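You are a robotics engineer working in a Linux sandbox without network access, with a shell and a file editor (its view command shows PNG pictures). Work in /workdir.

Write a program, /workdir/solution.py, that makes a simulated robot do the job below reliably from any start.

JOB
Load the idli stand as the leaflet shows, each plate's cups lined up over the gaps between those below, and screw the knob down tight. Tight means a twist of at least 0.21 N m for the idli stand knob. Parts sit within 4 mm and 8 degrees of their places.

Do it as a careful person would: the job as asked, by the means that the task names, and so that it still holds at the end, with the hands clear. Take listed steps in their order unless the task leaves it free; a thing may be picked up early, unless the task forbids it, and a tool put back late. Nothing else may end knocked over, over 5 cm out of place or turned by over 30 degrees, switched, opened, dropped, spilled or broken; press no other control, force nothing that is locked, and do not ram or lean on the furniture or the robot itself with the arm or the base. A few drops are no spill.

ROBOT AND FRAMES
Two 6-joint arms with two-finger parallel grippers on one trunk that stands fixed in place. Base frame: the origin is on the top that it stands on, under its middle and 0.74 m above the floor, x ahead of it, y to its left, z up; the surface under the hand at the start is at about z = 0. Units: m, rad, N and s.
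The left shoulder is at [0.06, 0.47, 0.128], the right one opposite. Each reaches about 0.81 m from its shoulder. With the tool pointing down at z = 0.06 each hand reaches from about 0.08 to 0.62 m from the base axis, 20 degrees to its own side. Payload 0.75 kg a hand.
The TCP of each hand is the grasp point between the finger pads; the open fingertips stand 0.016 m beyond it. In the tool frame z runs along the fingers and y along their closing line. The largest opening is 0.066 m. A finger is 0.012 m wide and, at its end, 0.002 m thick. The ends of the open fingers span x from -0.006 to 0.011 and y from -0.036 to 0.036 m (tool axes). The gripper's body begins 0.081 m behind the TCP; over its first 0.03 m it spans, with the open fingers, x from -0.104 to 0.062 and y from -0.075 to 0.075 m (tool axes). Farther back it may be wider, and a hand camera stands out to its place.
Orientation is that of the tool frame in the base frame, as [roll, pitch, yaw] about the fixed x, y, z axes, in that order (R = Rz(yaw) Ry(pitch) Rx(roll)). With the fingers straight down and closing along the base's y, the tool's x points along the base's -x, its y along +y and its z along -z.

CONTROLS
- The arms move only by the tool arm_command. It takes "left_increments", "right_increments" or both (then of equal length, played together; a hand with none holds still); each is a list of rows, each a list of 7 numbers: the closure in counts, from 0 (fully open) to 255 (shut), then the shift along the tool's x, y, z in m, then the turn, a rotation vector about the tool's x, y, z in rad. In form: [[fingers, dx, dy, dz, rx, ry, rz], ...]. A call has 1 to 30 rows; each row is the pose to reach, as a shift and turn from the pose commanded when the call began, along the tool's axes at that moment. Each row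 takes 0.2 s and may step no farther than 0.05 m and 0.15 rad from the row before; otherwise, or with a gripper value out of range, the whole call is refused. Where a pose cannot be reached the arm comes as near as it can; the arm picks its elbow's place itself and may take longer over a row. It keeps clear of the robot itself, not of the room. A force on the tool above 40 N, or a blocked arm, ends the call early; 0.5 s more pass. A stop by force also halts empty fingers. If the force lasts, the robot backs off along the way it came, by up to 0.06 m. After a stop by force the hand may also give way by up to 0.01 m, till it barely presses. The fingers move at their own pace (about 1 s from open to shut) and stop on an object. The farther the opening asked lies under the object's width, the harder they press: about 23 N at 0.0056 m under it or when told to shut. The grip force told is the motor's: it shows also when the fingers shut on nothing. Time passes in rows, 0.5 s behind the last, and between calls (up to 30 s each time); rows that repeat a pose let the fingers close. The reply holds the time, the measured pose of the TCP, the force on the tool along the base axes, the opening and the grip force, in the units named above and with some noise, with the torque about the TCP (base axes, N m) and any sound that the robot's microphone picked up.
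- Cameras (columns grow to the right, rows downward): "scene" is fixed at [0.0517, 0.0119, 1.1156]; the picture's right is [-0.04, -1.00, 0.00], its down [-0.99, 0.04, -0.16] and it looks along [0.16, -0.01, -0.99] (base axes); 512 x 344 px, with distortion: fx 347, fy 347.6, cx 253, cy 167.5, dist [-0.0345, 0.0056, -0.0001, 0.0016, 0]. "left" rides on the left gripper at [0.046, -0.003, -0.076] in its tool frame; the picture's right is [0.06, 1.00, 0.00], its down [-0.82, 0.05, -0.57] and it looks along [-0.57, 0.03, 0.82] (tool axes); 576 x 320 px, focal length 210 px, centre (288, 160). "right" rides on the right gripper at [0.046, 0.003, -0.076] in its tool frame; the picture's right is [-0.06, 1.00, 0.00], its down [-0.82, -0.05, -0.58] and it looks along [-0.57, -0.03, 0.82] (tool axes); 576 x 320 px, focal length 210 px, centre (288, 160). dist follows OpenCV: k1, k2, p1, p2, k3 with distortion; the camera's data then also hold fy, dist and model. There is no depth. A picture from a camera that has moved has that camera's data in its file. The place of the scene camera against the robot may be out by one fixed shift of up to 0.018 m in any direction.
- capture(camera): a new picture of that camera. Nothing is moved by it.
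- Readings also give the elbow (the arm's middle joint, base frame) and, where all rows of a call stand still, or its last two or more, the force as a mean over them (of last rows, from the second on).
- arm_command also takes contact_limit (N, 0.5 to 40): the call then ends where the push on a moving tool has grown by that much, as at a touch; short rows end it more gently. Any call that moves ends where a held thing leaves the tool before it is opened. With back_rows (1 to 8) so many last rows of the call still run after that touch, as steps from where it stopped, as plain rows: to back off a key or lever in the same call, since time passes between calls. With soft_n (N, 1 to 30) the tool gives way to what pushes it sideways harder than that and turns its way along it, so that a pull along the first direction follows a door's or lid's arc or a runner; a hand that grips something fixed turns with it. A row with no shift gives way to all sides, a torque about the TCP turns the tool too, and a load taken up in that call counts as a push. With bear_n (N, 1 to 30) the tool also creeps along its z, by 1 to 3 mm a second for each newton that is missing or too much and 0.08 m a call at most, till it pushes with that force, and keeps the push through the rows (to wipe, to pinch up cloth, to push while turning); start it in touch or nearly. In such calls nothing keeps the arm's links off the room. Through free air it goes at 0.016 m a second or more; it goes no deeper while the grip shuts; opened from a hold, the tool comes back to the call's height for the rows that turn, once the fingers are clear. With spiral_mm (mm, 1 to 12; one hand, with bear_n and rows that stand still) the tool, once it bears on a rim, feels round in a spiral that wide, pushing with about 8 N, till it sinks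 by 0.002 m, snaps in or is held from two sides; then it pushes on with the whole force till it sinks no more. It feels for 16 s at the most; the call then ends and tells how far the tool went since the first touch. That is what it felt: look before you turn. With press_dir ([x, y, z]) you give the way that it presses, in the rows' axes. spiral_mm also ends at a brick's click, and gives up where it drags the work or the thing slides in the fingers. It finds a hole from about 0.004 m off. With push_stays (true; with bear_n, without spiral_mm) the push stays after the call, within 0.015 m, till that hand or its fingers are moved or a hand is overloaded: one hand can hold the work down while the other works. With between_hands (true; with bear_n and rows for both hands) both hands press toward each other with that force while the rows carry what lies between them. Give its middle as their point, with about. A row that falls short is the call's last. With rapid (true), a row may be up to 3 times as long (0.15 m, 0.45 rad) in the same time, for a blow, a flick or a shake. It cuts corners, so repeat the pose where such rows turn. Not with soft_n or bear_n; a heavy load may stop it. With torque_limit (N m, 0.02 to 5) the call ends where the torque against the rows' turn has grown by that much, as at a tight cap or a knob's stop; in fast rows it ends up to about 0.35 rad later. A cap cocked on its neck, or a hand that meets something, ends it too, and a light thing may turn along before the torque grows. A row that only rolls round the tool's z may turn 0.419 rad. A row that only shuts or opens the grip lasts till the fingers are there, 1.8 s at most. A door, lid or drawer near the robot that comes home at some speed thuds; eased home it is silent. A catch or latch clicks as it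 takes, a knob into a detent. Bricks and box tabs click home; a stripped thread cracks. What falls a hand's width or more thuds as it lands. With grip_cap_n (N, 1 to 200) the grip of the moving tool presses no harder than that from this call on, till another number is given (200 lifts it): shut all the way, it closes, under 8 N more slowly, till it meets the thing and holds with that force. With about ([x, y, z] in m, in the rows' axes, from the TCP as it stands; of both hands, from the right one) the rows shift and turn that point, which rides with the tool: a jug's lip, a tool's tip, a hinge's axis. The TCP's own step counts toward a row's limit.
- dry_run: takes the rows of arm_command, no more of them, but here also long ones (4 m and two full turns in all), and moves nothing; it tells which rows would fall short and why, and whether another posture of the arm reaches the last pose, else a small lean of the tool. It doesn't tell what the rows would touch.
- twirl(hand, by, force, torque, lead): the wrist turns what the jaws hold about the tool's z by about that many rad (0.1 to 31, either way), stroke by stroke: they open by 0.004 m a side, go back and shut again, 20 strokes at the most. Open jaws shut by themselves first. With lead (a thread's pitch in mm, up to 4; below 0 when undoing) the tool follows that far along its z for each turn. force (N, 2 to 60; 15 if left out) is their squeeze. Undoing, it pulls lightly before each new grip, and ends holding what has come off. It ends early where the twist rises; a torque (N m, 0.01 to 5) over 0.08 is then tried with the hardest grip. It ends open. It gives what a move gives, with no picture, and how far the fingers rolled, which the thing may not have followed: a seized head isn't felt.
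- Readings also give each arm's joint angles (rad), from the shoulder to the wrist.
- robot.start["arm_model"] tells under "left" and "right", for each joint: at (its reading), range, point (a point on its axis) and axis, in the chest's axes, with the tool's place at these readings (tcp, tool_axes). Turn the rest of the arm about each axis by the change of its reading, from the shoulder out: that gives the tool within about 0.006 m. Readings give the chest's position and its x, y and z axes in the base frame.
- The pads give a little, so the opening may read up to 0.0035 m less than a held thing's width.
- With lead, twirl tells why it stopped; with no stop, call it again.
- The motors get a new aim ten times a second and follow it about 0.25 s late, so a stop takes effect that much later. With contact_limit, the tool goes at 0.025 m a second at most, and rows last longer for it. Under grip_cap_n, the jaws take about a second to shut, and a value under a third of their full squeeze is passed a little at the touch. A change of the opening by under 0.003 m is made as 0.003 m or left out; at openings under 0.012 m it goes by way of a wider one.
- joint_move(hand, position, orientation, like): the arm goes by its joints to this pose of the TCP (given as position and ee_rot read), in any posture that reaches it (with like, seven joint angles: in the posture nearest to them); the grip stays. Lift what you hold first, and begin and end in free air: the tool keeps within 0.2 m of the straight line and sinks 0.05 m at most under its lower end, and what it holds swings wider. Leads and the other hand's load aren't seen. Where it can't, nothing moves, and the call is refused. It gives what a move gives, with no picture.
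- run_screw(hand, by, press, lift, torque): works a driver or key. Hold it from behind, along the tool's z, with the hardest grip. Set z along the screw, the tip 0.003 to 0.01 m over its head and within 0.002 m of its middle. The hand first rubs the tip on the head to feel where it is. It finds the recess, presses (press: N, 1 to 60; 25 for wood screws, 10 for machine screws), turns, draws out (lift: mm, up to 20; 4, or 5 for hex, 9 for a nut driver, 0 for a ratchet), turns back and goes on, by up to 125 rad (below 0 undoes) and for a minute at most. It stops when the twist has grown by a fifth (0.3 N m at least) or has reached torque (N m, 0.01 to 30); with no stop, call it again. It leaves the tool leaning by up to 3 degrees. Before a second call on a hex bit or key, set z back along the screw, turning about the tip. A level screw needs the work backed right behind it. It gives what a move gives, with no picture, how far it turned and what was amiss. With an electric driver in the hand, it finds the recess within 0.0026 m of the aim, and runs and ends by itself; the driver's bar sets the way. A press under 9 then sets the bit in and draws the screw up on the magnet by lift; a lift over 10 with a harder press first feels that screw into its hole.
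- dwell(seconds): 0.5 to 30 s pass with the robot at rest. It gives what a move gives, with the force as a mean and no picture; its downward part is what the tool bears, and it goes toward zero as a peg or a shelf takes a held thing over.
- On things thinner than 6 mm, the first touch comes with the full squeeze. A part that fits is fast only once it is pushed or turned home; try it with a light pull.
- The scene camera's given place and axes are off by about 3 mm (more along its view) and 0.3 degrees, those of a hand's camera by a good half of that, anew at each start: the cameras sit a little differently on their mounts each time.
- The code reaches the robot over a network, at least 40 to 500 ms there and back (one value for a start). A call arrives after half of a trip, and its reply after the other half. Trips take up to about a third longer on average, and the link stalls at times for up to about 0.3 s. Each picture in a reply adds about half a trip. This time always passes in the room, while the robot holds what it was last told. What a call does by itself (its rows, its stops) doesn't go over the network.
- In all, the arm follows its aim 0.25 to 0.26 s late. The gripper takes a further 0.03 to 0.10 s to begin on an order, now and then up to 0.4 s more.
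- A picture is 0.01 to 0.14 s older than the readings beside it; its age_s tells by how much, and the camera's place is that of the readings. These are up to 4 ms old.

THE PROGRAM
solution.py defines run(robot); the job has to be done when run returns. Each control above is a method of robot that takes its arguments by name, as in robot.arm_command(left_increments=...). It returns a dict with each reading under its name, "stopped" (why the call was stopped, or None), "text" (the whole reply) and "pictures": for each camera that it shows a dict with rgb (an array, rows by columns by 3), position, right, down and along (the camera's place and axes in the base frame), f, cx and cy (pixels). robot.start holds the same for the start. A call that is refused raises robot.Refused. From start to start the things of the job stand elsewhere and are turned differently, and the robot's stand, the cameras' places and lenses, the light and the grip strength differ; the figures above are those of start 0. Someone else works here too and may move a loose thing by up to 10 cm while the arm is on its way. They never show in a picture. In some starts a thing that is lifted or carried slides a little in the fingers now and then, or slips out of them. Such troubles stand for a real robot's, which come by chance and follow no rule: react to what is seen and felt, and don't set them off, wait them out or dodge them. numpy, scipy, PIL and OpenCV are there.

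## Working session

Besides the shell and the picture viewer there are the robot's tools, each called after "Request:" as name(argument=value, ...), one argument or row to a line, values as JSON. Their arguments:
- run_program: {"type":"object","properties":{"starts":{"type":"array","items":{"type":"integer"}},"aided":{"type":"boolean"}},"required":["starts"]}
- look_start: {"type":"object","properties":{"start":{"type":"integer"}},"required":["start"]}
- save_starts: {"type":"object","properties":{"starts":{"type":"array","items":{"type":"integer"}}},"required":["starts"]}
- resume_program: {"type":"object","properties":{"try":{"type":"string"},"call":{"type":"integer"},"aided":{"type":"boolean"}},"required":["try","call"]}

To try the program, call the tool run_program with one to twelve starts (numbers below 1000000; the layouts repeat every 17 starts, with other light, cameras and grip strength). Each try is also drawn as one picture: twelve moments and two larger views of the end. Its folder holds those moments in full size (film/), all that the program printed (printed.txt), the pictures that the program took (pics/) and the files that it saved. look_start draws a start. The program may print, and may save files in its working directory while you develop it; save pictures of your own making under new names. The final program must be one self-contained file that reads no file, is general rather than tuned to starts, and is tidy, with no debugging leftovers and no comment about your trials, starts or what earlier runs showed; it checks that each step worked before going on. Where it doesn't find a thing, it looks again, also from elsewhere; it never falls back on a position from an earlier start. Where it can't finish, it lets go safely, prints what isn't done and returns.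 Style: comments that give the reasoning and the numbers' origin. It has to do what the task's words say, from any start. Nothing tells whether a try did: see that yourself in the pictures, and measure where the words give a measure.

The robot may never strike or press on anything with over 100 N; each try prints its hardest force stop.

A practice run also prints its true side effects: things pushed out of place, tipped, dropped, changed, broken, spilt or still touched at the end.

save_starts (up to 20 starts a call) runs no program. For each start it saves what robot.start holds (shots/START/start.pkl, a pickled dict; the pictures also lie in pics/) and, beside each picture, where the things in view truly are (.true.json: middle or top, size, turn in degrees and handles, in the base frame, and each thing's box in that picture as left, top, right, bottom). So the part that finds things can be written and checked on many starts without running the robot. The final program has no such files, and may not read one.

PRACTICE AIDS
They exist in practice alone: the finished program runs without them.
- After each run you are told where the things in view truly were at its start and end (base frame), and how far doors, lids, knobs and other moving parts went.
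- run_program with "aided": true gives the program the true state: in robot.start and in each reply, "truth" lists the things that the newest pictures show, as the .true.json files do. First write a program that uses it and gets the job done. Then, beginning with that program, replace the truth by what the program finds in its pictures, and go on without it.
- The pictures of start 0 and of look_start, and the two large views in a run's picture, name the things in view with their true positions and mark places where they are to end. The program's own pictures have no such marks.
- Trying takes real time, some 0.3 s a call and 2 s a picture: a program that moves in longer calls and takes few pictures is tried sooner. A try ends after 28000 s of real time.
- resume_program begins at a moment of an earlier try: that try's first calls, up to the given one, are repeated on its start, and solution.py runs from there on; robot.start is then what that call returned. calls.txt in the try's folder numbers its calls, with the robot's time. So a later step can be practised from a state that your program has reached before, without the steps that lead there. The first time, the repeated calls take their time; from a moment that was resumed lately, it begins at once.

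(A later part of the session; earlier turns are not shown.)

```bash
cd /workdir; cat src/e_plan.py src/f_job.py; cat dev/wrap.py dev/build.sh
```

```text
# ----------------------------------------------------------------- planning
ORDER = ("spacer", "plate") * 4 + ("collar", "knob")     # as the leaflet shows
# Height of each part's frame on the loaded stand. A plate's hub begins 11 mm above the bottom of its cups.
HUB_FROM, BOSS, LEVEL = 11 * MM, 10 * MM, 33 * MM
SEATS = [BOSS + k // 2 * LEVEL + k % 2 * (HEIGHT["spacer"] - HUB_FROM) for k in range(9)] + [151 * MM]
# Leaning by 32 degrees, the hand's body passes the rod and its camera still clears a plate's rim.
LEAN = 32 * DEG
FINGERTIP = np.array([7.5, 0, 16]) * MM     # the corner that is lowest in such a lean
GRIP_WIDTH = {"spacer": 19 * MM, "plate": 20 * MM, "collar": 28.4 * MM, "knob": 32 * MM}
PLAY = 14 * MM          # by so much the fingers stand wider than the part that they go round
CRUISE = 0.225          # TCP height at which a plate clears the rod even when the arm sags by 2 cm


def grasp(kind, place, heading, lean):
    """The tool pose that holds a part standing at `place`: 2.5 mm over the table or the batter."""
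    if not lean:     # the knob, by its lobes, with the tool's z on its axis
        return frame(place + UP * 19 * MM, attitude(heading, 0))
    axes = attitude(heading, lean)
    return frame(place + UP * (2.5 * MM + SHEET * (kind == "plate")) - axes @ FINGERTIP, axes)


def aloft(tool):
    # An upright hand has less reach at that height, and carries only the short knob.
    height = CRUISE - 0.02 * (tool[2, 2] < -0.99)
    return shifted(tool, UP * max(height - tool[2, 3], 0))


def hand_points(opening):
    """Points throughout the hand in the tool frame, from the stated spans and from pictures of it."""
    def box(*spans):
        ticks = [np.linspace(low, high, int((high - low) / 15) + 2) for low, high in spans]
        return np.stack(np.meshgrid(*ticks), -1).reshape(-1, 3) * MM

    body = [box((-35, 25), (-75, 75), (-120, -81)),      # the fingers' rail
            box((35, 62), (-15, 15), (-95, -70)),        # the camera
            box((-104, -64), (-25, 25), (-140, -96)),    # the housing opposite it
            box((-35, 35), (-35, 35), (-240, -120))]     # motor and wrist
    finger = np.vstack([box((-4.5 - 0.17 * back, 8 + 0.32 * back), (0, 3 + 0.25 * back), (16 - back, 16 - back))
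                        for back in range(0, 81, 8)]) + [0, opening / 2, 0]
    return np.vstack(body + [finger, finger * [1, -1, 1]])


def ease(chain, tool):
    """1 where the arm takes this pose with room to spare, 0 at a joint's limit or a singular posture."""
    _, slope, elbow, roll, bend, hand = chain.joints(tool)
    return min(1.0, (elbow - 0.2) / 0.6, (2.85 - elbow) / 0.3, (1.35 - slope) / 0.2, (bend - 0.25) / 0.25,
               (2.1 - bend) / 0.2, (2.3 - abs(roll)) / 0.5, (2.8 - abs(hand)) / 0.5)


class Room:
    """What the hands must keep clear of: upright columns, and the leaflet."""

    def __init__(self, world, bright, loose, stand, level):
        """`loose` lie on the table, and the stand bears the first `level` parts."""
        self.bright = bright
        columns = [(0, 0, 0.055, 0.05), (0, 0, 0.04, 1.0)]      # the mast of the scene camera, and its foot
        for chain in world.chains.values():
            columns += [(*chain.shoulder[:2], 0.085, 0.09), (*chain.shoulder[:2], 0.07, 0.19)]
        for thing in loose:
            x, y, z = world.place(thing)
            columns += ([(x, y, RADIUS["plate"], z + SHEET), (x, y, HUB_RADIUS, z + HEIGHT["plate"])]
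                        if thing.kind == "plate" else [(x, y, RADIUS[thing.kind], z + HEIGHT[thing.kind])])
        if stand:
            x, y, _ = world.place(stand)
            columns += [(x, y, THREAD_RADIUS, HEIGHT["stand"]), (x, y, RADIUS["stand"], FOOT)]
            columns += [(x, y, RADIUS["plate"], SEATS[k] + SHEET) for k in range(level) if ORDER[k] == "plate"]
        self.columns = np.array(columns)

    def clearance(self, points):
        sideways = np.linalg.norm(points[:, None, :2] - self.columns[:, :2], axis=2) - self.columns[:, 2]
        cells = (points[None, :, :2] - Chart.place(0)[:2]) / Chart.PITCH
        cells = np.clip(cells, 0, np.array(Chart.X.shape[::-1]) - 1)
        # The leaflet leans back by half its height; a little less is assumed.
        leaflet = sample(self.bright, cells)[0] + 0.4 * points[:, 2]
        return min(np.maximum(sideways, points[:, 2:] - self.columns[:, 3]).min(), leaflet.min())

    def merit(self, chain, tool, kind):
        """Above 0 if the hand can come straight down to this pose with its fingers round such a part; 1 at best."""
        merit = min(ease(chain, shifted(tool, UP * rise)) for rise in (0, 0.06, aloft(tool)[2, 3] - tool[2, 3]))
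        if merit <= 0:
            return merit
        # 6 mm for what the hand strays on its way down; beyond 26 mm more room is no gain.
        return min(merit, (self.clearance(carry(tool, HAND[kind])) - 6 * MM) / (20 * MM))


HAND = {kind: hand_points(width + PLAY) for kind, width in GRIP_WIDTH.items()}


# ------------------------------------------------------------------ the job
class Job:
    # Where a hand looks from: x, y toward its own side, z, heading toward its own side, lean (m, degrees).
    OUTLOOKS = [(0.20, 0.42, 0.30, -20, 0), (0.30, 0.42, 0.30, 0, -20), (0.30, 0.20, 0.30, -20, -20),
                (0.20, 0.20, 0.30, -50, 0), (0.15, 0.20, 0.28, -90, -15), (0.25, 0.25, 0.26, -45, 15)]

    def __init__(self, robot):
        self.robot = robot
        self.world = World({side: Chain(robot.start, side) for side in ("left", "right")})
        self.arms = [Arm(robot, side, self.world) for side in self.world.chains]
        self.stand = None
        self.stack = []          # the parts on the rod, from below
        self.bright = None       # distance from the leaflet, on the chart's grid

    # ---- looking
    def loose(self, kind=None):
        return [thing for thing in self.world.things
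                if thing is not self.stand and thing not in self.stack and kind in (None, thing.kind)]

    def showing(self):
        """The stand and what no plate covers on it."""
        top = max([k for k, thing in enumerate(self.stack) if thing.kind == "plate"], default=0)
        return [self.stand] * bool(self.stand) + self.stack[top:]

    def look(self, arm):
        """Takes a picture and learns from it. Returns it, the things confirmed and those missed."""
        view = arm.look()
        from_world = inverse(self.world.camera(view))
        view.blinds += [(from_world @ self.world.pose(thing) @ frame(UP * SHEET), RADIUS["plate"] + 2 * MM)
                        for thing in self.stack if thing.kind == "plate"]
        return (view, *self.world.observe(view, self.loose() + self.showing()))

    def room(self, level, without=None):
        return Room(self.world, self.bright, [thing for thing in self.loose() if thing is not without], self.stand, level)

    def park(self, arm):
        """Up, and out to the arm's own side, with the lean unchanged so that a plate stays level."""
        tool, sign = arm.tool, np.sign(arm.chain.shoulder[1])
        bearing = np.arctan2(*(tool[:3, 3] - arm.chain.shoulder)[1::-1])
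        rest = frame([0.30, sign * 0.56, 0.26], turn(UP * (sign * 20 * DEG - bearing)) @ tool[:3, :3])
        arm.move(aloft(tool))
        arm.move(rest, polar=True)

    def survey(self):
        world, views = self.world, []
        for arm in self.arms:
            self.park(arm)
        for arm in self.arms:
            sign = np.sign(arm.chain.shoulder[1])
            for x, y, z, heading, lean in self.OUTLOOKS:
                arm.move(frame([x, sign * y, z], attitude(sign * heading * DEG, lean * DEG)), polar=True)
                views.append(self.look(arm)[0])
                self.find("plate", views[-1:])
            self.park(arm)
        for kind in ("stand", "knob", "collar", "spacer"):
            self.find(kind, views)
        bright = clutter(world, views)
        bright = np.isfinite(bright) & (bright > 1.35)
        for thing in world.things:
            bright[Chart.within(world.place(thing), RADIUS[thing.kind] + 0.02)] = False
        bright = cv2.morphologyEx(bright.astype(np.uint8), cv2.MORPH_OPEN, np.ones((9, 9), np.uint8))
        self.bright = Chart.PITCH * (cv2.distanceTransform(1 - bright, cv2.DIST_L2, 5)
                                     - cv2.distanceTransform(bright, cv2.DIST_L2, 5))

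    def find(self, kind, views):
        world = self.world
        wanted = max(ORDER.count(kind), 1)
        if len(world.all(kind)) >= wanted:
            return
        score, yaw = likeness(world, views, kind)
        for thing in world.things:
            score[Chart.within(world.place(thing), 0.8 * (RADIUS[thing.kind] + RADIUS[kind]))] = 0
        while len(world.all(kind)) < wanted and score.max() > 0.38:
            cell = score.argmax()
            score[Chart.within(Chart.place(cell), 1.6 * RADIUS[kind])] = 0
            spread = [0.02, 0.02, 0.1 * MM, 0.08] if kind == "plate" else [3 * MM, 3 * MM, 0.1 * MM, 0.0]
            thing = world.add(kind, [*Chart.place(cell), yaw.flat[cell]], spread)
            if not sum(len(world.observe(view, [thing])[0]) for view in views):
                world.things.remove(thing)
            elif kind == "stand":
                self.stand = thing

    # ---- choosing
    def plate_yaws(self, level):
        """The yaws that put a plate's cups over the gaps below. The lowest plate is set square to the robot."""
        first = self.world.yaw(self.stack[level - 2]) + QUARTER / 2 if level > 1 else 0.0
        return first + np.arange(4) * QUARTER

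    def best_mount(self, arm, level, grip):
        """The best pose at the rod's tip for the part held as `grip` (in the tool frame), and its merit."""
        room, options = self.room(0), []
        room.columns = room.columns[:-2]
        for yaw in self.plate_yaws(level) if ORDER[level] == "plate" else np.arange(72) * 5 * DEG:
            part = frame(self.world.place(self.stand) * [1, 1, 0] + UP * SEATS[level], turn(UP * yaw))
            tool = part @ inverse(grip)
            # Among equals, the posture with the wrist least turned.
            merit = room.merit(arm.chain, tool, ORDER[level]) - 0.01 * abs(arm.chain.joints(tool)[5])
            options.append((merit, part))
        return max(options, key=lambda option: option[0])

    def best_grasp(self, thing, level, place=None):
        """Merit, arm and heading of the best way to take this thing as the part of that level."""
        place = self.world.place(thing) if place is None else place
        room, lean, options = self.room(level, thing), LEAN * (thing.kind != "knob"), []
        for arm in self.arms:
            onward = None
            for heading in np.arange(48) * 7.5 * DEG:
                tool = grasp(thing.kind, place, heading, lean)
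                merit = room.merit(arm.chain, tool, thing.kind)
                if merit > 0:
                    if onward is None or thing.kind == "plate":
                        onward = self.best_mount(arm, level, inverse(tool) @ frame(place, turn(UP * self.world.yaw(thing))))[0]
                    merit = min(merit, onward) + 0.1 * (merit + onward)
                options.append((merit - 0.01 * abs(arm.chain.joints(tool)[5]), arm, heading))
        return max(options, key=lambda option: option[0])

    # ---- handling
    def confirm(self, arm, thing):
        if thing not in self.look(arm)[1]:
            raise Mishap(f"the {thing.kind} is not where it was seen")

    def check_grip(self, arm):
        """Fits the held part's outline anew, since it may have slid. Returns the picture's findings."""
        if arm.width < GRIP_WIDTH[arm.held] - 9 * MM:
            raise Mishap(f"the {arm.held} is not in the fingers")
        view, seen, missed = self.look(arm)
        view.blinds = []
        for spread in (1.0, 0.5):
            contour = Contour(view, arm.held, arm.grip)
            motion, _ = align([contour], np.diag(np.repeat([1.2 * MM, 0.02], 3) * spread) ** 2)
            arm.grip = arm.grip @ twist(motion)
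        return seen, missed

    def pick(self, arm, thing, heading, lean):
        world = self.world

        def above(rise):
            return grasp(thing.kind, world.place(thing) + UP * rise, heading, lean)

        for other in self.arms:
            if other is not arm:
                self.park(other)
        arm.opening = Arm.FULL_OPENING
        arm.move(aloft(arm.tool))
        arm.move(aloft(above(0)), polar=True)
        arm.move(above(0.045))
        self.confirm(arm, thing)
        arm.opening = GRIP_WIDTH[thing.kind] + PLAY
        arm.settle(above(0.022), 2 * MM, 3 * MM)
        arm.step(above(0.012))
        self.confirm(arm, thing)
        arm.step(above(0.006))
        arm.step(above(0.0025))
        if not arm.settle(above(0), 1.2 * MM):
            raise Mishap(f"the fingers did not get round the {thing.kind}")
        arm.fingers(0.0)
        if abs(arm.width + 2 * MM - GRIP_WIDTH[thing.kind]) > 6 * MM:
            raise Mishap(f"the fingers did not close on the {thing.kind}")
        arm.held, arm.grip = thing.kind, inverse(arm.camera) @ world.pose(thing)
        world.things.remove(thing)
        tool = shifted(arm.tool, UP * 0.012)
        arm.step(tool)
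        # A plate must rise clear of those on the stand.
        away = (tool[:3, 3] - world.place(self.stand)) * [1, 1, 0]
        extra = max(0.2 / np.linalg.norm(away) - 1, 0) * (thing.kind == "plate")
        tool = shifted(tool, away * extra + UP * 0.03)
        arm.move(tool)
        self.check_grip(arm)
        arm.move(aloft(tool))

    def holding(self, arm, part):
        """The tool pose that gives the held part this pose."""
        return part @ inverse(arm.grip) @ inverse(arm.camera) @ arm.tool

    def mount(self, arm):
        world, level = self.world, len(self.stack)
        kind = ORDER[level]
        _, seated = self.best_mount(arm, level, inverse(arm.tool) @ arm.camera @ arm.grip)
        over = HEIGHT["stand"] - HUB_FROM * (kind == "plate")     # where the bore meets the rod's tip

        def at(height):
            return self.holding(arm, frame([*world.place(self.stand)[:2], height], seated[:3, :3]))

        top = aloft(at(over))
        back = top[:3, :3] @ [1, 0, 0] * [1, 1, 0]
        arm.move(shifted(top, back / np.linalg.norm(back) * 0.11 * (1 if kind != "knob" else 0.5)), polar=True)
        self.check_grip(arm)
        arm.move(top)
        arm.step(at(over + 16 * MM))
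        self.check_grip(arm)
        arm.step(at(over + 10 * MM))
        arm.step(at(over + 6 * MM))
        arm.settle(at(over + 3 * MM), along=1.5 * MM)
        if kind == "knob":
            return self.screw(arm, at, over)
        seat = SEATS[level] + (8 * MM if level == 0 else 1 * MM)
        heights = [h for h in over - np.array([0, 3, 7, 12, *range(20, 160, 10)]) * MM if h > seat + 4 * MM]
        for height in heights + [seat + 3 * MM, seat]:
            for _ in range(3):
                arm.step(at(height))
                if (arm.tool - at(height))[2, 3] < 1.5 * MM:
                    break
            else:
                raise Mishap(f"the {kind} did not go down the rod")
        yaw = np.arctan2(*(arm.camera @ arm.grip)[1::-1, 0])
        arm.held = None
        arm.fingers(GRIP_WIDTH[kind] + PLAY)
        world.loosen([self.stand] + self.stack, [1.5 * MM, 1.5 * MM, 0, 0.01])
        thing = world.add(kind, [*world.place(self.stand)[:2], SEATS[level], yaw], [0.4 * MM, 0.4 * MM, 1.5 * MM, 0.03], self.stand)
        self.stack.append(thing)
        self.stand.bare_from = SEATS[level] + HEIGHT[kind]
        tool = arm.tool
        arm.move(shifted(tool, UP * 0.025))
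        arm.fingers(Arm.FULL_OPENING)
        self.look(arm)
        arm.move(aloft(tool))
        arm.move(shifted(aloft(tool), back / np.linalg.norm(back) * 0.08))
        self.look(arm)

    def screw(self, arm, at, over):
        pass

    def work(self):
        self.survey()
        while len(self.stack) < len(ORDER):
            level = len(self.stack)
            things = sorted(self.loose(ORDER[level]),
                            key=lambda thing: np.linalg.norm(self.world.place(thing) - self.world.place(self.stand)))
            merit, arm, heading = self.best_grasp(things[0], level)
            self.pick(arm, things[0], heading, LEAN * (ORDER[level] != "knob"))
            self.mount(arm)


# ======================================================================== development wrapper
import pickle, time, traceback, os
np.set_printoptions(precision=2, suppress=True, linewidth=220)
KIND={'idli stand':'stand','plate spacer':'spacer','filled idli plate':'plate','locking collar':'collar','idli stand knob':'knob'}
LOG=open('trace.txt','w'); REC=[]; ST={'n':0,'pic':0,'t':0,'truth':[]}
def L(*a): print(f"[{ST['n']} {ST['t']:.0f}]",*a,file=LOG,flush=True)
class Proxy:
    def __init__(s,r): s.r=r; s.start=r.start; s.Refused=r.Refused; REC.append(('start',{},r.start))
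    def __getattr__(s,name):
        def call(**kw):
            ST['n']+=1
            try: out=getattr(s.r,name)(**kw)
            except s.r.Refused as e:
                L('REFUSED',name,e); REC.append((name,kw,str(e))); raise
            ST['t']=out.get('time',ST['t'])
            if out.get('truth'): ST['truth']=out['truth']
            o=dict(out)
            if o.get('pictures'): o['pictures']={c:{**p,'rgb':cv2.imencode('.png',p['rgb'])[1]} for c,p in o['pictures'].items()}
            REC.append((name,kw,o))
            if out.get('stopped') or name in('twirl',) or 'sound' in out.get('text','').lower() or 'heard' in out.get('text','').lower(): L('TEXT',name,out['text'].replace('\n',' | ')[:900])
            return out
        return call
def hook(cls,name,after=None,before=None):
    f=getattr(cls,name)
    def g(*a,**k):
        if before: before(*a,**k)
        r=f(*a,**k)
        if after: after(r,*a,**k)
        return r
    setattr(cls,name,g)
def F(arm): return np.array(arm.reply[arm.side+'_contact_force'])
def _step(r,arm,tool): t=arm.tool; L('  step',arm.side[0],'z %.1f'%(tool[2,3]*1e3),'miss',(t-tool)[:3,3]*1e3,turn_vector(t[:3,:3]@tool[:3,:3].T)/DEG,'F',F(arm),'w %.1f'%(arm.width*1e3))
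hook(Arm,'step',_step)
hook(Arm,'move',lambda r,arm,*t,**k: L(' move',arm.side[0],t[-1][:3,3]*1e3,'miss',(arm.tool-t[-1])[:3,3]*1e3,'q',arm.chain.joints(arm.read)))
hook(Arm,'fingers',lambda r,arm,o: L(' fingers',arm.side[0],o,'w %.1f'%(arm.width*1e3),'f',arm.reply[arm.side+'_finger_force']))
def overlay(view,rgb,cs,label,sc=1.5):
    im=cv2.resize(rgb[:,:,::-1],None,fx=sc,fy=sc,interpolation=cv2.INTER_CUBIC)
    for c,col in cs:
        if len(c.rows):
            for u in c.lay(np.zeros(6))[0]: cv2.circle(im,tuple(int(x) for x in np.round(((u+.5)*sc-.5)*8)),5,col,-1,cv2.LINE_AA,3)
    im=np.ascontiguousarray(im[::-1,::-1]); cv2.putText(im,label,(5,18),0,.6,(0,255,255),2); return im
_vi=View.__init__
def _view(s,picture,*a,**k): _vi(s,picture,*a,**k); s.rgb=picture['rgb']; s.n=ST['n']; ST['view']=s
View.__init__=_view
os.makedirs('ov',exist_ok=True)
_look=Job.look
def look(job,arm,*a,**k):
    t0=arm.tool; p0=job.world.place(job.stand) if job.stand else np.zeros(3)
    view,seen,miss=_look(job,arm,*a,**k); W=job.world; t1=arm.tool; cam=W.camera(view)
    p1=W.place(job.stand) if job.stand else np.zeros(3)
    L(' look',arm.side[0],'dtool',(t1-t0)[:3,3]*1e3,turn_vector(t1[:3,:3]@t0[:3,:3].T)/DEG,'drel',((t1-t0)[:2,3]-(p1-p0)[:2])*1e3,'seen',' '.join(t.kind[:2]+'*'*(t in job.stack) for t in seen),'missed',' '.join(t.kind[:2]+'*'*(t in job.stack) for t in miss))
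    view.ov=[(Contour(view,t.kind,inverse(cam)@W.pose(t),t.bare_from),(0,255,0) if t in seen else (0,0,255)) for t in seen+miss]
    cv2.imwrite(f'ov/{view.n:04d}.jpg',overlay(view,view.rgb,view.ov,f'{view.n} {arm.side} L{len(job.stack)}'))
    return view,seen,miss
Job.look=look
_cg=Job.check_grip
def cg(job,arm,*a,**k):
    g0=arm.grip
    try: return _cg(job,arm,*a,**k)
    finally:
        if arm.held:
            view=ST['view']; c=Contour(view,arm.held,arm.grip); d=inverse(g0)@arm.grip
            align([c],np.eye(6)*1e-12); inh=inverse(arm.tool)@arm.camera@arm.grip
            L(' grip',arm.held,'d',d[:3,3]*1e3,turn_vector(d[:3,:3])/DEG,'support %.2f n %d'%(c.support,len(c.rows)),'in tool',inh[:3,3]*1e3,'axis',inh[:3,2],'w %.1f'%(arm.width*1e3))
            cv2.imwrite(f'ov/{view.n:04d}.jpg',overlay(view,view.rgb,getattr(view,'ov',[])+[(c,(255,0,255))],f'{view.n} {arm.side} L{len(job.stack)} grip'))
Job.check_grip=cg
def state(job):
    W=job.world
    L('STATE',' | '.join(f"{t.kind}{'*'*(t in job.stack)} {W.place(t)*1e3} {W.yaw(t)/DEG%90:.1f}" for t in W.things))
    if ST['truth']: L('TRUTH',' | '.join(f"{KIND[t['name']]} {t['centre'][:2]} {t['foot_top_z']} y{t['yaw']%90} t{t['tilt']}" for t in ST['truth'] if t['name'] in KIND))
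for n in ('survey','mount'): hook(Job,n,lambda r,job,*a,**k: state(job),lambda job,*a,n=n,**k: L(n.upper(),len(job.stack)))
hook(Job,'pick',None,lambda job,arm,thing,heading,*a,**k: L('PICK',arm.side,thing.kind,job.world.place(thing)*1e3,'heading %.0f'%(heading/DEG)))
hook(Job,'best_grasp',lambda r,job,thing,level,*a,**k: L('best_grasp',thing.kind,level,'%.2f'%r[0],r[1].side,'%.0f'%(r[2]/DEG)))
hook(Mishap,'__init__',lambda r,s,*a: L('MISHAP',*a))
_run=globals().get('run') or (lambda robot: Job(robot).work())
def run(robot):
    t0=time.time()
    try: _run(Proxy(robot))
    except Exception: L(traceback.format_exc()); print(traceback.format_exc()[-600:])
    L('END real %.0f cpu %.0f'%(time.time()-t0,time.process_time())); pickle.dump(REC,open('rec.pkl','wb'))
    print('calls',ST['n'],'t',ST['t'])
#!/bin/bash
# build.sh [extra files...]: dev build; build.sh final: clean build
cd /workdir
if [ "$1" = final ]; then cat src/[0a-y]_*.py > solution.py; else cat src/[0a-y]_*.py "$@" dev/wrap.py > solution.py; fi
python -m py_compile solution.py && wc -l solution.py
```

```bash
cd /workdir; grep -n "STATE\|TRUTH\|PICK\|MOUNT\|best_grasp" runs/012_start16/trace.txt | cut -c1-700; ls runs/012_start16; tail -40 runs/012_start16/trace.txt | cut -c1-260
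```

```text
34:[35 82] STATE plate [220.35 335.41   0.  ] 23.0 | plate [402.17 192.87  -0.01] 3.1 | plate [ 178.11 -294.69    0.01] 82.1 | plate [ 387.49 -202.64   -0.01] 74.7 | stand [325.13   0.65   0.03] 0.0 | knob [ 209.26 -139.44    0.  ] 0.0 | collar [157.41 -54.17   0.  ] 0.0 | spacer [244.27 124.78   0.  ] 0.0 | spacer [185.6   95.44  -0.01] 0.0 | spacer [202.05 183.37  -0.  ] 0.0 | spacer [449.03 -48.23  -0.01] 0.0
35:[35 82] TRUTH stand [0.322, -0.003] [0.0, 0.162] y81.0 t0 | spacer [0.242, 0.121] [0.0, 0.017] y31.0 t0 | plate [0.4, 0.189] [0.0, 0.027] y3.0 t0 | spacer [0.2, 0.18] [0.0, 0.017] y20.0 t0 | plate [0.382, -0.206] [0.0, 0.027] y74.0 t0 | spacer [0.445, -0.053] [0.0, 0.017] y11.0 t0 | plate [0.22, 0.333] [0.0, 0.027] y23.0 t0 | spacer [0.183, 0.092] [0.0, 0.017] y70.0 t0 | plate [0.173, -0.296] [0.0, 0.027] y82.0 t0 | collar [0.154, -0.057] [0.0, 0.009] y0.0 t0 | knob [0.205, -0.143] [0.0, 0.026] y86.0 t0
36:[35 82] best_grasp spacer 0 1.18 right 68
37:[35 82] PICK right spacer [449.03 -48.23  -0.01] heading 68
56:[53 118] MOUNT 0
94:[88 162] STATE plate [220.48 335.46   0.  ] 23.0 | plate [402.13 193.18   0.02] 3.1 | plate [ 178.01 -294.31    0.01] 82.0 | plate [ 387.25 -202.41   -0.02] 74.7 | stand [324.25  -0.05   0.04] 0.0 | knob [ 209.26 -139.15    0.01] 0.0 | collar [157.5  -53.98   0.01] 0.0 | spacer [244.36 124.46  -0.02] 0.0 | spacer [185.63  95.09  -0.02] 0.0 | spacer [202.1  183.2   -0.01] 0.0 | spacer* [324.41  -0.05  11.15] 14.8
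95:[88 162] TRUTH stand [0.321, -0.004] [0.0, 0.162] y81.0 t0 | spacer [0.242, 0.121] [0.0, 0.017] y31.0 t0 | plate [0.4, 0.189] [0.0, 0.027] y3.0 t0 | spacer [0.2, 0.18] [0.0, 0.017] y20.0 t0 | plate [0.382, -0.206] [0.0, 0.027] y74.0 t0 | spacer [0.321, -0.005] [0.012, 0.029] y21.0 t0 | plate [0.22, 0.333] [0.0, 0.027] y23.0 t0 | spacer [0.183, 0.092] [0.0, 0.017] y70.0 t0 | plate [0.173, -0.296] [0.0, 0.027] y82.0 t0 | collar [0.154, -0.057] [0.0, 0.009] y0.0 t0 | knob [0.205, -0.143] [0.0, 0.026] y86.0 t0
96:[88 162] best_grasp plate 1 1.18 left 285
97:[88 162] PICK left plate [402.13 193.18   0.02] heading 285
116:[106 196] MOUNT 1
152:[139 238] STATE plate [219.7  335.42   0.  ] 23.1 | plate [ 178.76 -294.21    0.01] 82.2 | plate [ 387.73 -201.69   -0.04] 74.9 | stand [323.24  -0.82   0.04] 0.0 | knob [ 209.62 -139.05    0.01] 0.0 | collar [157.67 -54.12   0.01] 0.0 | spacer [244.15 124.48  -0.02] 0.0 | spacer [185.42  94.98  -0.02] 0.0 | spacer [201.72 183.11  -0.01] 0.0 | spacer* [323.41  -0.78  11.24] 14.8 | plate* [322.78  -1.01  16.48] 81.8
153:[139 238] TRUTH stand [0.32, -0.004] [0.0, 0.162] y81.0 t0 | spacer [0.242, 0.121] [0.0, 0.017] y31.0 t0 | plate [0.319, -0.004] [0.017, 0.044] y81.0 t0 | spacer [0.2, 0.18] [0.0, 0.017] y20.0 t0 | plate [0.382, -0.206] [0.0, 0.027] y74.0 t0 | spacer [0.32, -0.005] [0.012, 0.029] y21.0 t0 | plate [0.22, 0.333] [0.0, 0.027] y23.0 t0 | spacer [0.183, 0.092] [0.0, 0.017] y70.0 t0 | plate [0.173, -0.296] [0.0, 0.027] y82.0 t0 | collar [0.154, -0.057] [0.0, 0.009] y0.0 t0 | knob [0.205, -0.143] [0.0, 0.026] y86.0 t0
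154:[139 238] best_grasp spacer 2 1.18 left 232
155:[139 238] PICK left spacer [244.15 124.48  -0.02] heading 232
174:[156 262] MOUNT 2
209:[188 305] STATE plate [219.77 335.61   0.  ] 23.1 | plate [ 178.8  -294.17   -0.01] 82.2 | plate [ 387.81 -201.73   -0.04] 74.8 | stand [323.07  -0.97   0.04] 89.8 | knob [ 209.65 -139.25    0.02] 0.0 | collar [157.68 -54.25   0.02] 0.0 | spacer [185.4   95.02  -0.02] 0.0 | spacer [201.54 183.32  -0.01] 0.0 | spacer* [323.24  -0.93  11.25] 14.7 | plate* [322.55  -1.01  17.02] 81.4 | spacer* [322.91  -1.25  44.  ] 74.7
210:[188 305] TRUTH stand [0.32, -0.004] [0.0, 0.162] y81.0 t0 | spacer [0.319, -0.005] [0.044, 0.061] y15.0 t0 | plate [0.319, -0.004] [0.017, 0.044] y81.0 t0 | spacer [0.2, 0.18] [0.0, 0.017] y20.0 t0 | plate [0.382, -0.206] [0.0, 0.027] y74.0 t0 | spacer [0.32, -0.005] [0.012, 0.029] y21.0 t0 | plate [0.22, 0.333] [0.0, 0.027] y23.0 t0 | spacer [0.183, 0.092] [0.0, 0.017] y70.0 t0 | plate [0.173, -0.296] [0.0, 0.027] y82.0 t0 | collar [0.154, -0.057] [0.0, 0.009] y0.0 t0 | knob [0.205, -0.143] [0.0, 0.026] y86.0 t0
211:[188 305] best_grasp plate 3 1.19 right 7
212:[188 305] PICK right plate [ 387.81 -201.73   -0.04] heading 7
231:[207 341] MOUNT 3
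264:[237 380] STATE plate [219.84 335.65   0.01] 23.1 | plate [ 178.76 -294.1    -0.02] 82.2 | stand [322.72  -0.05   0.04] 89.8 | knob [ 209.63 -139.19    0.01] 0.0 | collar [157.68 -54.17   0.02] 0.0 | spacer [185.4   95.03  -0.02] 0.0 | spacer [201.56 183.3   -0.02] 0.0 | spacer* [322.85  -0.    11.18] 14.7 | plate* [322.22  -0.13  17.02] 81.4 | spacer* [322.57  -0.35  44.02] 74.7 | plate* [322.73  -0.16  48.94] 36.9
265:[237 380] TRUTH stand [0.32, -0.004] [0.0, 0.162] y81.0 t0 | spacer [0.319, -0.005] [0.044, 0.061] y15.0 t0 | plate [0.319, -0.004] [0.017, 0.044] y81.0 t0 | spacer [0.2, 0.18] [0.0, 0.017] y20.0 t0 | plate [0.319, -0.005] [0.049, 0.076] y36.0 t0 | spacer [0.32, -0.005] [0.012, 0.029] y21.0 t0 | plate [0.22, 0.333] [0.0, 0.027] y23.0 t0 | spacer [0.183, 0.092] [0.0, 0.017] y70.0 t0 | plate [0.173, -0.296] [0.0, 0.027] y82.0 t0 | collar [0.154, -0.057] [0.0, 0.009] y0.0 t0 | knob [0.205, -0.143] [0.0, 0.026] y86.0 t0
266:[237 380] best_grasp spacer 4 1.18 left 248
267:[237 380] PICK left spacer [185.4   95.03  -0.02] heading 248
286:[256 417] MOUNT 4
324:[291 461] STATE plate [219.8  335.76   0.01] 23.1 | plate [ 178.73 -294.06   -0.03] 82.3 | stand [323.29  -0.99   0.04] 89.9 | knob [ 209.59 -139.34    0.02] 0.0 | collar [157.59 -54.11   0.02] 0.0 | spacer [201.49 183.38  -0.02] 0.0 | spacer* [323.4   -0.96  11.23] 14.7 | plate* [322.79  -1.01  17.12] 81.5 | spacer* [323.13  -1.27  44.09] 74.8 | plate* [323.05  -1.54  49.27] 36.9 | spacer* [323.29  -0.99  76.  ] 50.0
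325:[291 461] TRUTH stand [0.319, -0.004] [0.0, 0.162] y81.0 t0 | spacer [0.319, -0.005] [0.044, 0.061] y15.0 t0 | plate [0.318, -0.004] [0.017, 0.044] y81.0 t0 | spacer [0.2, 0.18] [0.0, 0.017] y20.0 t0 | plate [0.319, -0.005] [0.049, 0.076] y36.0 t0 | spacer [0.32, -0.005] [0.012, 0.029] y21.0 t0 | plate [0.22, 0.333] [0.0, 0.027] y23.0 t0 | spacer [0.319, -0.005] [0.076, 0.093] y33.0 t0 | plate [0.173, -0.296] [0.0, 0.027] y82.0 t0 | collar [0.154, -0.057] [0.0, 0.009] y0.0 t0 | knob [0.205, -0.143] [0.0, 0.026] y86.0 t0
326:[291 461] best_grasp plate 5 1.17 right 345
327:[291 461] PICK right plate [ 178.73 -294.06   -0.03] heading 345
346:[310 499] MOUNT 5
375:[336 534] STATE plate [219.82 335.7    0.01] 23.1 | stand [322.36  -0.55   0.04] 89.9 | knob [ 209.53 -139.38    0.02] 0.0 | collar [157.52 -54.17   0.01] 0.0 | spacer [201.48 183.31  -0.02] 0.0 | spacer* [322.49  -0.53  11.3 ] 14.8 | plate* [321.86  -0.57  17.11] 81.5 | spacer* [322.2   -0.83  44.07] 74.8 | plate* [322.12  -1.12  49.24] 36.9 | spacer* [322.36  -0.55  76.  ] 50.0 | plate* [322.19  -0.55  81.43] 81.7
376:[336 534] TRUTH stand [0.319, -0.004] [0.0, 0.162] y81.0 t0 | spacer [0.319, -0.005] [0.044, 0.061] y15.0 t0 | plate [0.318, -0.004] [0.017, 0.044] y81.0 t0 | spacer [0.2, 0.18] [0.0, 0.017] y20.0 t0 | plate [0.319, -0.005] [0.049, 0.076] y36.0 t0 | spacer [0.32, -0.005] [0.012, 0.029] y21.0 t0 | plate [0.22, 0.333] [0.0, 0.027] y23.0 t0 | spacer [0.319, -0.005] [0.076, 0.093] y33.0 t0 | plate [0.319, -0.005] [0.081, 0.108] y81.0 t0 | collar [0.154, -0.057] [0.0, 0.009] y0.0 t0 | knob [0.205, -0.143] [0.0, 0.026] y86.0 t0
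377:[336 534] best_grasp spacer 6 1.18 left 338
378:[336 534] PICK left spacer [201.48 183.31  -0.02] heading 338
398:[356 572] MOUNT 6
425:[380 603] STATE plate [219.74 335.76   0.01] 23.1 | stand [323.06  -0.78   0.03] 89.9 | knob [ 209.47 -139.47    0.03] 0.0 | collar [157.48 -54.15   0.02] 0.0 | spacer* [323.18  -0.77  11.27] 14.7 | plate* [322.56  -0.78  17.19] 81.5 | spacer* [322.9   -1.07  44.11] 74.7 | plate* [322.8   -1.33  49.27] 36.9 | spacer* [323.06  -0.78  76.  ] 49.9 | plate* [322.72  -1.21  81.34] 81.5 | spacer* [323.06  -0.78 109.  ] 50.1
426:[380 603] TRUTH stand [0.319, -0.004] [0.0, 0.162] y81.0 t0 | spacer [0.319, -0.005] [0.044, 0.061] y15.0 t0 | plate [0.318, -0.004] [0.017, 0.044] y81.0 t0 | spacer [0.319, -0.005] [0.108, 0.125] y70.0 t0 | plate [0.319, -0.005] [0.049, 0.076] y36.0 t0 | spacer [0.319, -0.005] [0.012, 0.029] y21.0 t0 | plate [0.22, 0.333] [0.0, 0.027] y23.0 t0 | spacer [0.319, -0.005] [0.076, 0.093] y33.0 t0 | plate [0.319, -0.005] [0.081, 0.108] y81.0 t0 | collar [0.154, -0.057] [0.0, 0.009] y0.0 t0 | knob [0.205, -0.143] [0.0, 0.026] y86.0 t0
427:[380 603] best_grasp plate 7 1.18 left 22
428:[380 603] PICK left plate [219.74 335.76   0.01] heading 22
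448:[398 630] MOUNT 7
474:[421 661] STATE stand [322.69  -1.08   0.04] 89.9 | knob [ 209.39 -139.46    0.03] 0.0 | collar [157.44 -54.11   0.01] 0.0 | spacer* [322.82  -1.07  11.27] 14.8 | plate* [322.17  -1.08  17.18] 81.5 | spacer* [322.53  -1.37  44.1 ] 74.8 | plate* [322.43  -1.63  49.25] 36.9 | spacer* [322.69  -1.08  76.  ] 49.9 | plate* [322.35  -1.5   81.32] 81.5 | spacer* [322.69  -1.08 109.  ] 50.1 | plate* [322.44  -1.27 113.48] 36.6
475:[421 661] TRUTH stand [0.319, -0.004] [0.0, 0.162] y81.0 t0 | spacer [0.319, -0.005] [0.044, 0.061] y15.0 t0 | plate [0.318, -0.004] [0.017, 0.044] y81.0 t0 | spacer [0.319, -0.005] [0.108, 0.125] y70.0 t0 | plate [0.319, -0.005] [0.049, 0.076] y36.0 t0 | spacer [0.319, -0.005] [0.012, 0.029] y21.0 t0 | plate [0.319, -0.005] [0.113, 0.14] y36.0 t0 | spacer [0.319, -0.005] [0.076, 0.093] y33.0 t0 | plate [0.319, -0.005] [0.081, 0.108] y81.0 t0 | collar [0.154, -0.057] [0.0, 0.009] y0.0 t0 | knob [0.205, -0.143] [0.0, 0.026] y86.0 t0
476:[421 661] best_grasp collar 8 1.12 right 45
477:[421 661] PICK right collar [157.44 -54.11   0.01] heading 45
496:[440 699] MOUNT 8
522:[463 728] STATE stand [322.43  -0.12   0.04] 90.0 | knob [ 209.37 -139.72    0.04] 0.0 | spacer* [322.56  -0.12  11.35] 14.8 | plate* [321.9   -0.12  17.25] 81.6 | spacer* [322.27  -0.41  44.16] 74.8 | plate* [322.15  -0.67  49.38] 36.9 | spacer* [322.43  -0.12  76.  ] 50.0 | plate* [322.08  -0.56  81.44] 81.6 | spacer* [322.43  -0.12 109.  ] 50.1 | plate* [322.13  -0.48 113.56] 36.6 | collar* [322.6    0.2  140.29] 15.3
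523:[463 728] TRUTH stand [0.319, -0.005] [0.0, 0.162] y81.0 t0 | spacer [0.318, -0.005] [0.044, 0.061] y15.0 t0 | plate [0.318, -0.004] [0.017, 0.044] y81.0 t0 | spacer [0.318, -0.005] [0.108, 0.125] y70.0 t0 | plate [0.319, -0.005] [0.049, 0.076] y36.0 t0 | spacer [0.319, -0.005] [0.012, 0.029] y21.0 t0 | plate [0.318, -0.005] [0.113, 0.14] y36.0 t0 | spacer [0.318, -0.005] [0.076, 0.093] y33.0 t0 | plate [0.319, -0.005] [0.081, 0.108] y81.0 t0 | collar [0.319, -0.005] [0.14, 0.149] y17.0 t0 | knob [0.205, -0.143] [0.0, 0.026] y86.0 t0
524:[463 728] best_grasp knob 9 -0.12 right 262
525:[463 728] PICK right knob [ 209.37 -139.72    0.04] heading 262
544:[481 759] MOUNT 9
555:[490 777] STATE stand [322.39  -0.26   0.03] 90.0 | spacer* [322.52  -0.25  11.33] 14.8 | plate* [321.86  -0.26  17.24] 81.6 | spacer* [322.23  -0.55  44.15] 74.8 | plate* [322.11  -0.81  49.36] 36.9 | spacer* [322.39  -0.26  76.  ] 50.0 | plate* [322.04  -0.69  81.41] 81.6 | spacer* [322.39  -0.26 109.  ] 50.2 | plate* [322.09  -0.63 113.52] 36.7 | collar* [322.56   0.07 140.27] 15.3
556:[490 777] TRUTH stand [0.319, -0.005] [0.0, 0.162] y81.0 t0 | spacer [0.318, -0.005] [0.044, 0.061] y15.0 t0 | plate [0.318, -0.004] [0.017, 0.044] y81.0 t0 | spacer [0.318, -0.005] [0.108, 0.125] y70.0 t0 | plate [0.319, -0.005] [0.049, 0.076] y36.0 t0 | spacer [0.319, -0.005] [0.012, 0.029] y21.0 t0 | plate [0.318, -0.005] [0.113, 0.14] y36.0 t0 | spacer [0.318, -0.005] [0.076, 0.093] y33.0 t0 | plate [0.319, -0.005] [0.081, 0.108] y81.0 t0 | collar [0.319, -0.005] [0.14, 0.149] y17.0 t0 | knob [0.319, -0.005] [0.164, 0.191] y66.0 t0
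565:    merit, arm, heading = self.best_grasp(things[0], level)
calls.txt
film
film.png
ov
pics
printed.txt
rec.pkl
solution.py
trace.txt
[469 746]  move r [ 209.37 -139.72   64.04] miss [2.5  1.18 1.  ] q [ 1.15  0.35  1.76 -0.05  1.07  2.85]
[470 746]  look r dtool [-0.09  0.12  0.01] [-0.   -0.01 -0.  ] drel [-0.07  0.12] seen kn missed 
[471 747]   step r z 41.0 miss [1.15 0.91 1.62] [ 0.46 -0.1  -0.29] F [2.1 3.  6. ] w 45.8
[472 748]   step r z 31.0 miss [0.47 0.44 0.76] [ 0.4  -0.02 -0.29] F [1.4 0.4 5.7] w 45.8
[473 748]  look r dtool [-0.03  0.1   0.  ] [-0.   -0.01 -0.  ] drel [-0.02  0.1 ] seen kn missed 
[474 750]   step r z 25.0 miss [0.13 1.09 0.71] [ 0.21 -0.01 -0.31] F [1.7 1.5 7.5] w 45.8
[475 751]   step r z 21.5 miss [-0.25  0.3   0.27] [ 0.1   0.1  -0.33] F [2.  2.  7.2] w 45.8
[476 752]   step r z 19.0 miss [-0.45  0.4  -0.64] [ 0.1   0.09 -0.23] F [1.8 2.3 6.7] w 45.8
[477 754]  fingers r 0.0 w 31.1 f 25.4
[478 755]   step r z 29.8 miss [-0.43  0.29 -1.93] [ 0.07  0.03 -0.07] F [ -0.3  -0.2 -10.2] w 31.1
[479 756]  move r [ 209.18 -139.31   59.78] miss [-0.79  0.93 -0.66] q [ 1.15  0.36  1.77 -0.04  1.06  2.85]
[480 756]  look r dtool [0. 0. 0.] [0. 0. 0.] drel [0. 0.] seen  missed 
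[480 756]  grip knob d [-0.27  0.47 -0.39] [-0.16 -0.09  0.  ] support 0.80 n 40 in tool [-0.04 -0.07 18.12] axis [ 0. -0. -1.] w 31.1
[481 759]  move r [ 209.18 -139.31  205.  ] miss [-0.64 -1.4   1.08] q [ 1.16  0.21  1.45 -0.04  1.53  2.85]
[481 759] MOUNT 9
[483 770]  move r [296.7  -48.76 205.  ] miss [ 1.14 -0.6  -0.33] q [ 1.07  0.65  0.82 -0.05  1.72 -0.04]
[484 770]  look r dtool [0. 0. 0.] [0. 0. 0.] drel [0. 0.] seen  missed 
[484 770]  grip knob d [-0.02 -0.03 -0.1 ] [-0.01 -0.05  0.  ] support 0.70 n 40 in tool [-0.07 -0.09 18.23] axis [ 0. -0. -1.] w 31.1
[485 772]  move r [322.29  -0.07 205.  ] miss [ 2.58  1.3  -6.49] q [ 1.07  1.05  0.13 -0.06  2.02 -0.05]
[486 773]   step r z 196.2 miss [  1.08  -1.06 -13.55] [-1.81  0.74 -0.23] F [ 1.7  3.2 -5.7] w 31.1
[487 773]  look r dtool [-0.03  0.19 -0.14] [-0.    0.02 -0.  ] drel [-0.01  0.32] seen pl* missed 
[487 773]  grip knob d [ 0.22 -0.2  -0.07] [-0.01 -0.01 -0.  ] support 0.70 n 40 in tool [-0.29  0.13 18.04] axis [ 0. -0. -1.] w 31.1
[488 775]   step r z 190.0 miss [ 1.72  1.08 -2.3 ] [-0.07 -0.25 -0.18] F [18.3 31.9  9.8] w 31.1
[489 776]   step r z 186.0 miss [ 1.07  0.13 -0.31] [-0.06 -0.24 -0.1 ] F [18.2 31.7  9. ] w 31.1
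[490 777]   step r z 183.0 miss [ 0.72 -0.3  -0.81] [-0.06 -0.23 -0.14] F [17.8 32.1  9.1] w 31.1
[490 777] STATE stand [322.39  -0.26   0.03] 90.0 | spacer* [322.52  -0.25  11.33] 14.8 | plate* [321.86  -0.26  17.24] 81.6 | spacer* [322.23  -0.55  44.15] 74.8 | plate* [322.11  -0.81  49.36] 36.9 | spacer* [322.39  -0.26  76.  ] 50.0 | plate* [322.04  -0.6
[490 777] TRUTH stand [0.319, -0.005] [0.0, 0.162] y81.0 t0 | spacer [0.318, -0.005] [0.044, 0.061] y15.0 t0 | plate [0.318, -0.004] [0.017, 0.044] y81.0 t0 | spacer [0.318, -0.005] [0.108, 0.125] y70.0 t0 | plate [0.319, -0.005] [0.049, 0.076] y36.0 t0 | spac
[490 777] Traceback (most recent call last):
  File "solution.py", line 1066, in run
    try: _run(Proxy(robot))
         ~~~~^^^^^^^^^^^^^^
  File "solution.py", line 1063, in <lambda>
    _run=globals().get('run') or (lambda robot: Job(robot).work())
                                                ~~~~~~~~~~~~~~~^^
  File "solution.py", line 984, in work
    merit, arm, heading = self.best_grasp(things[0], level)
                                          ~~~~~~^^^
IndexError: list index out of range

[490 777] END real 462 cpu 17
```

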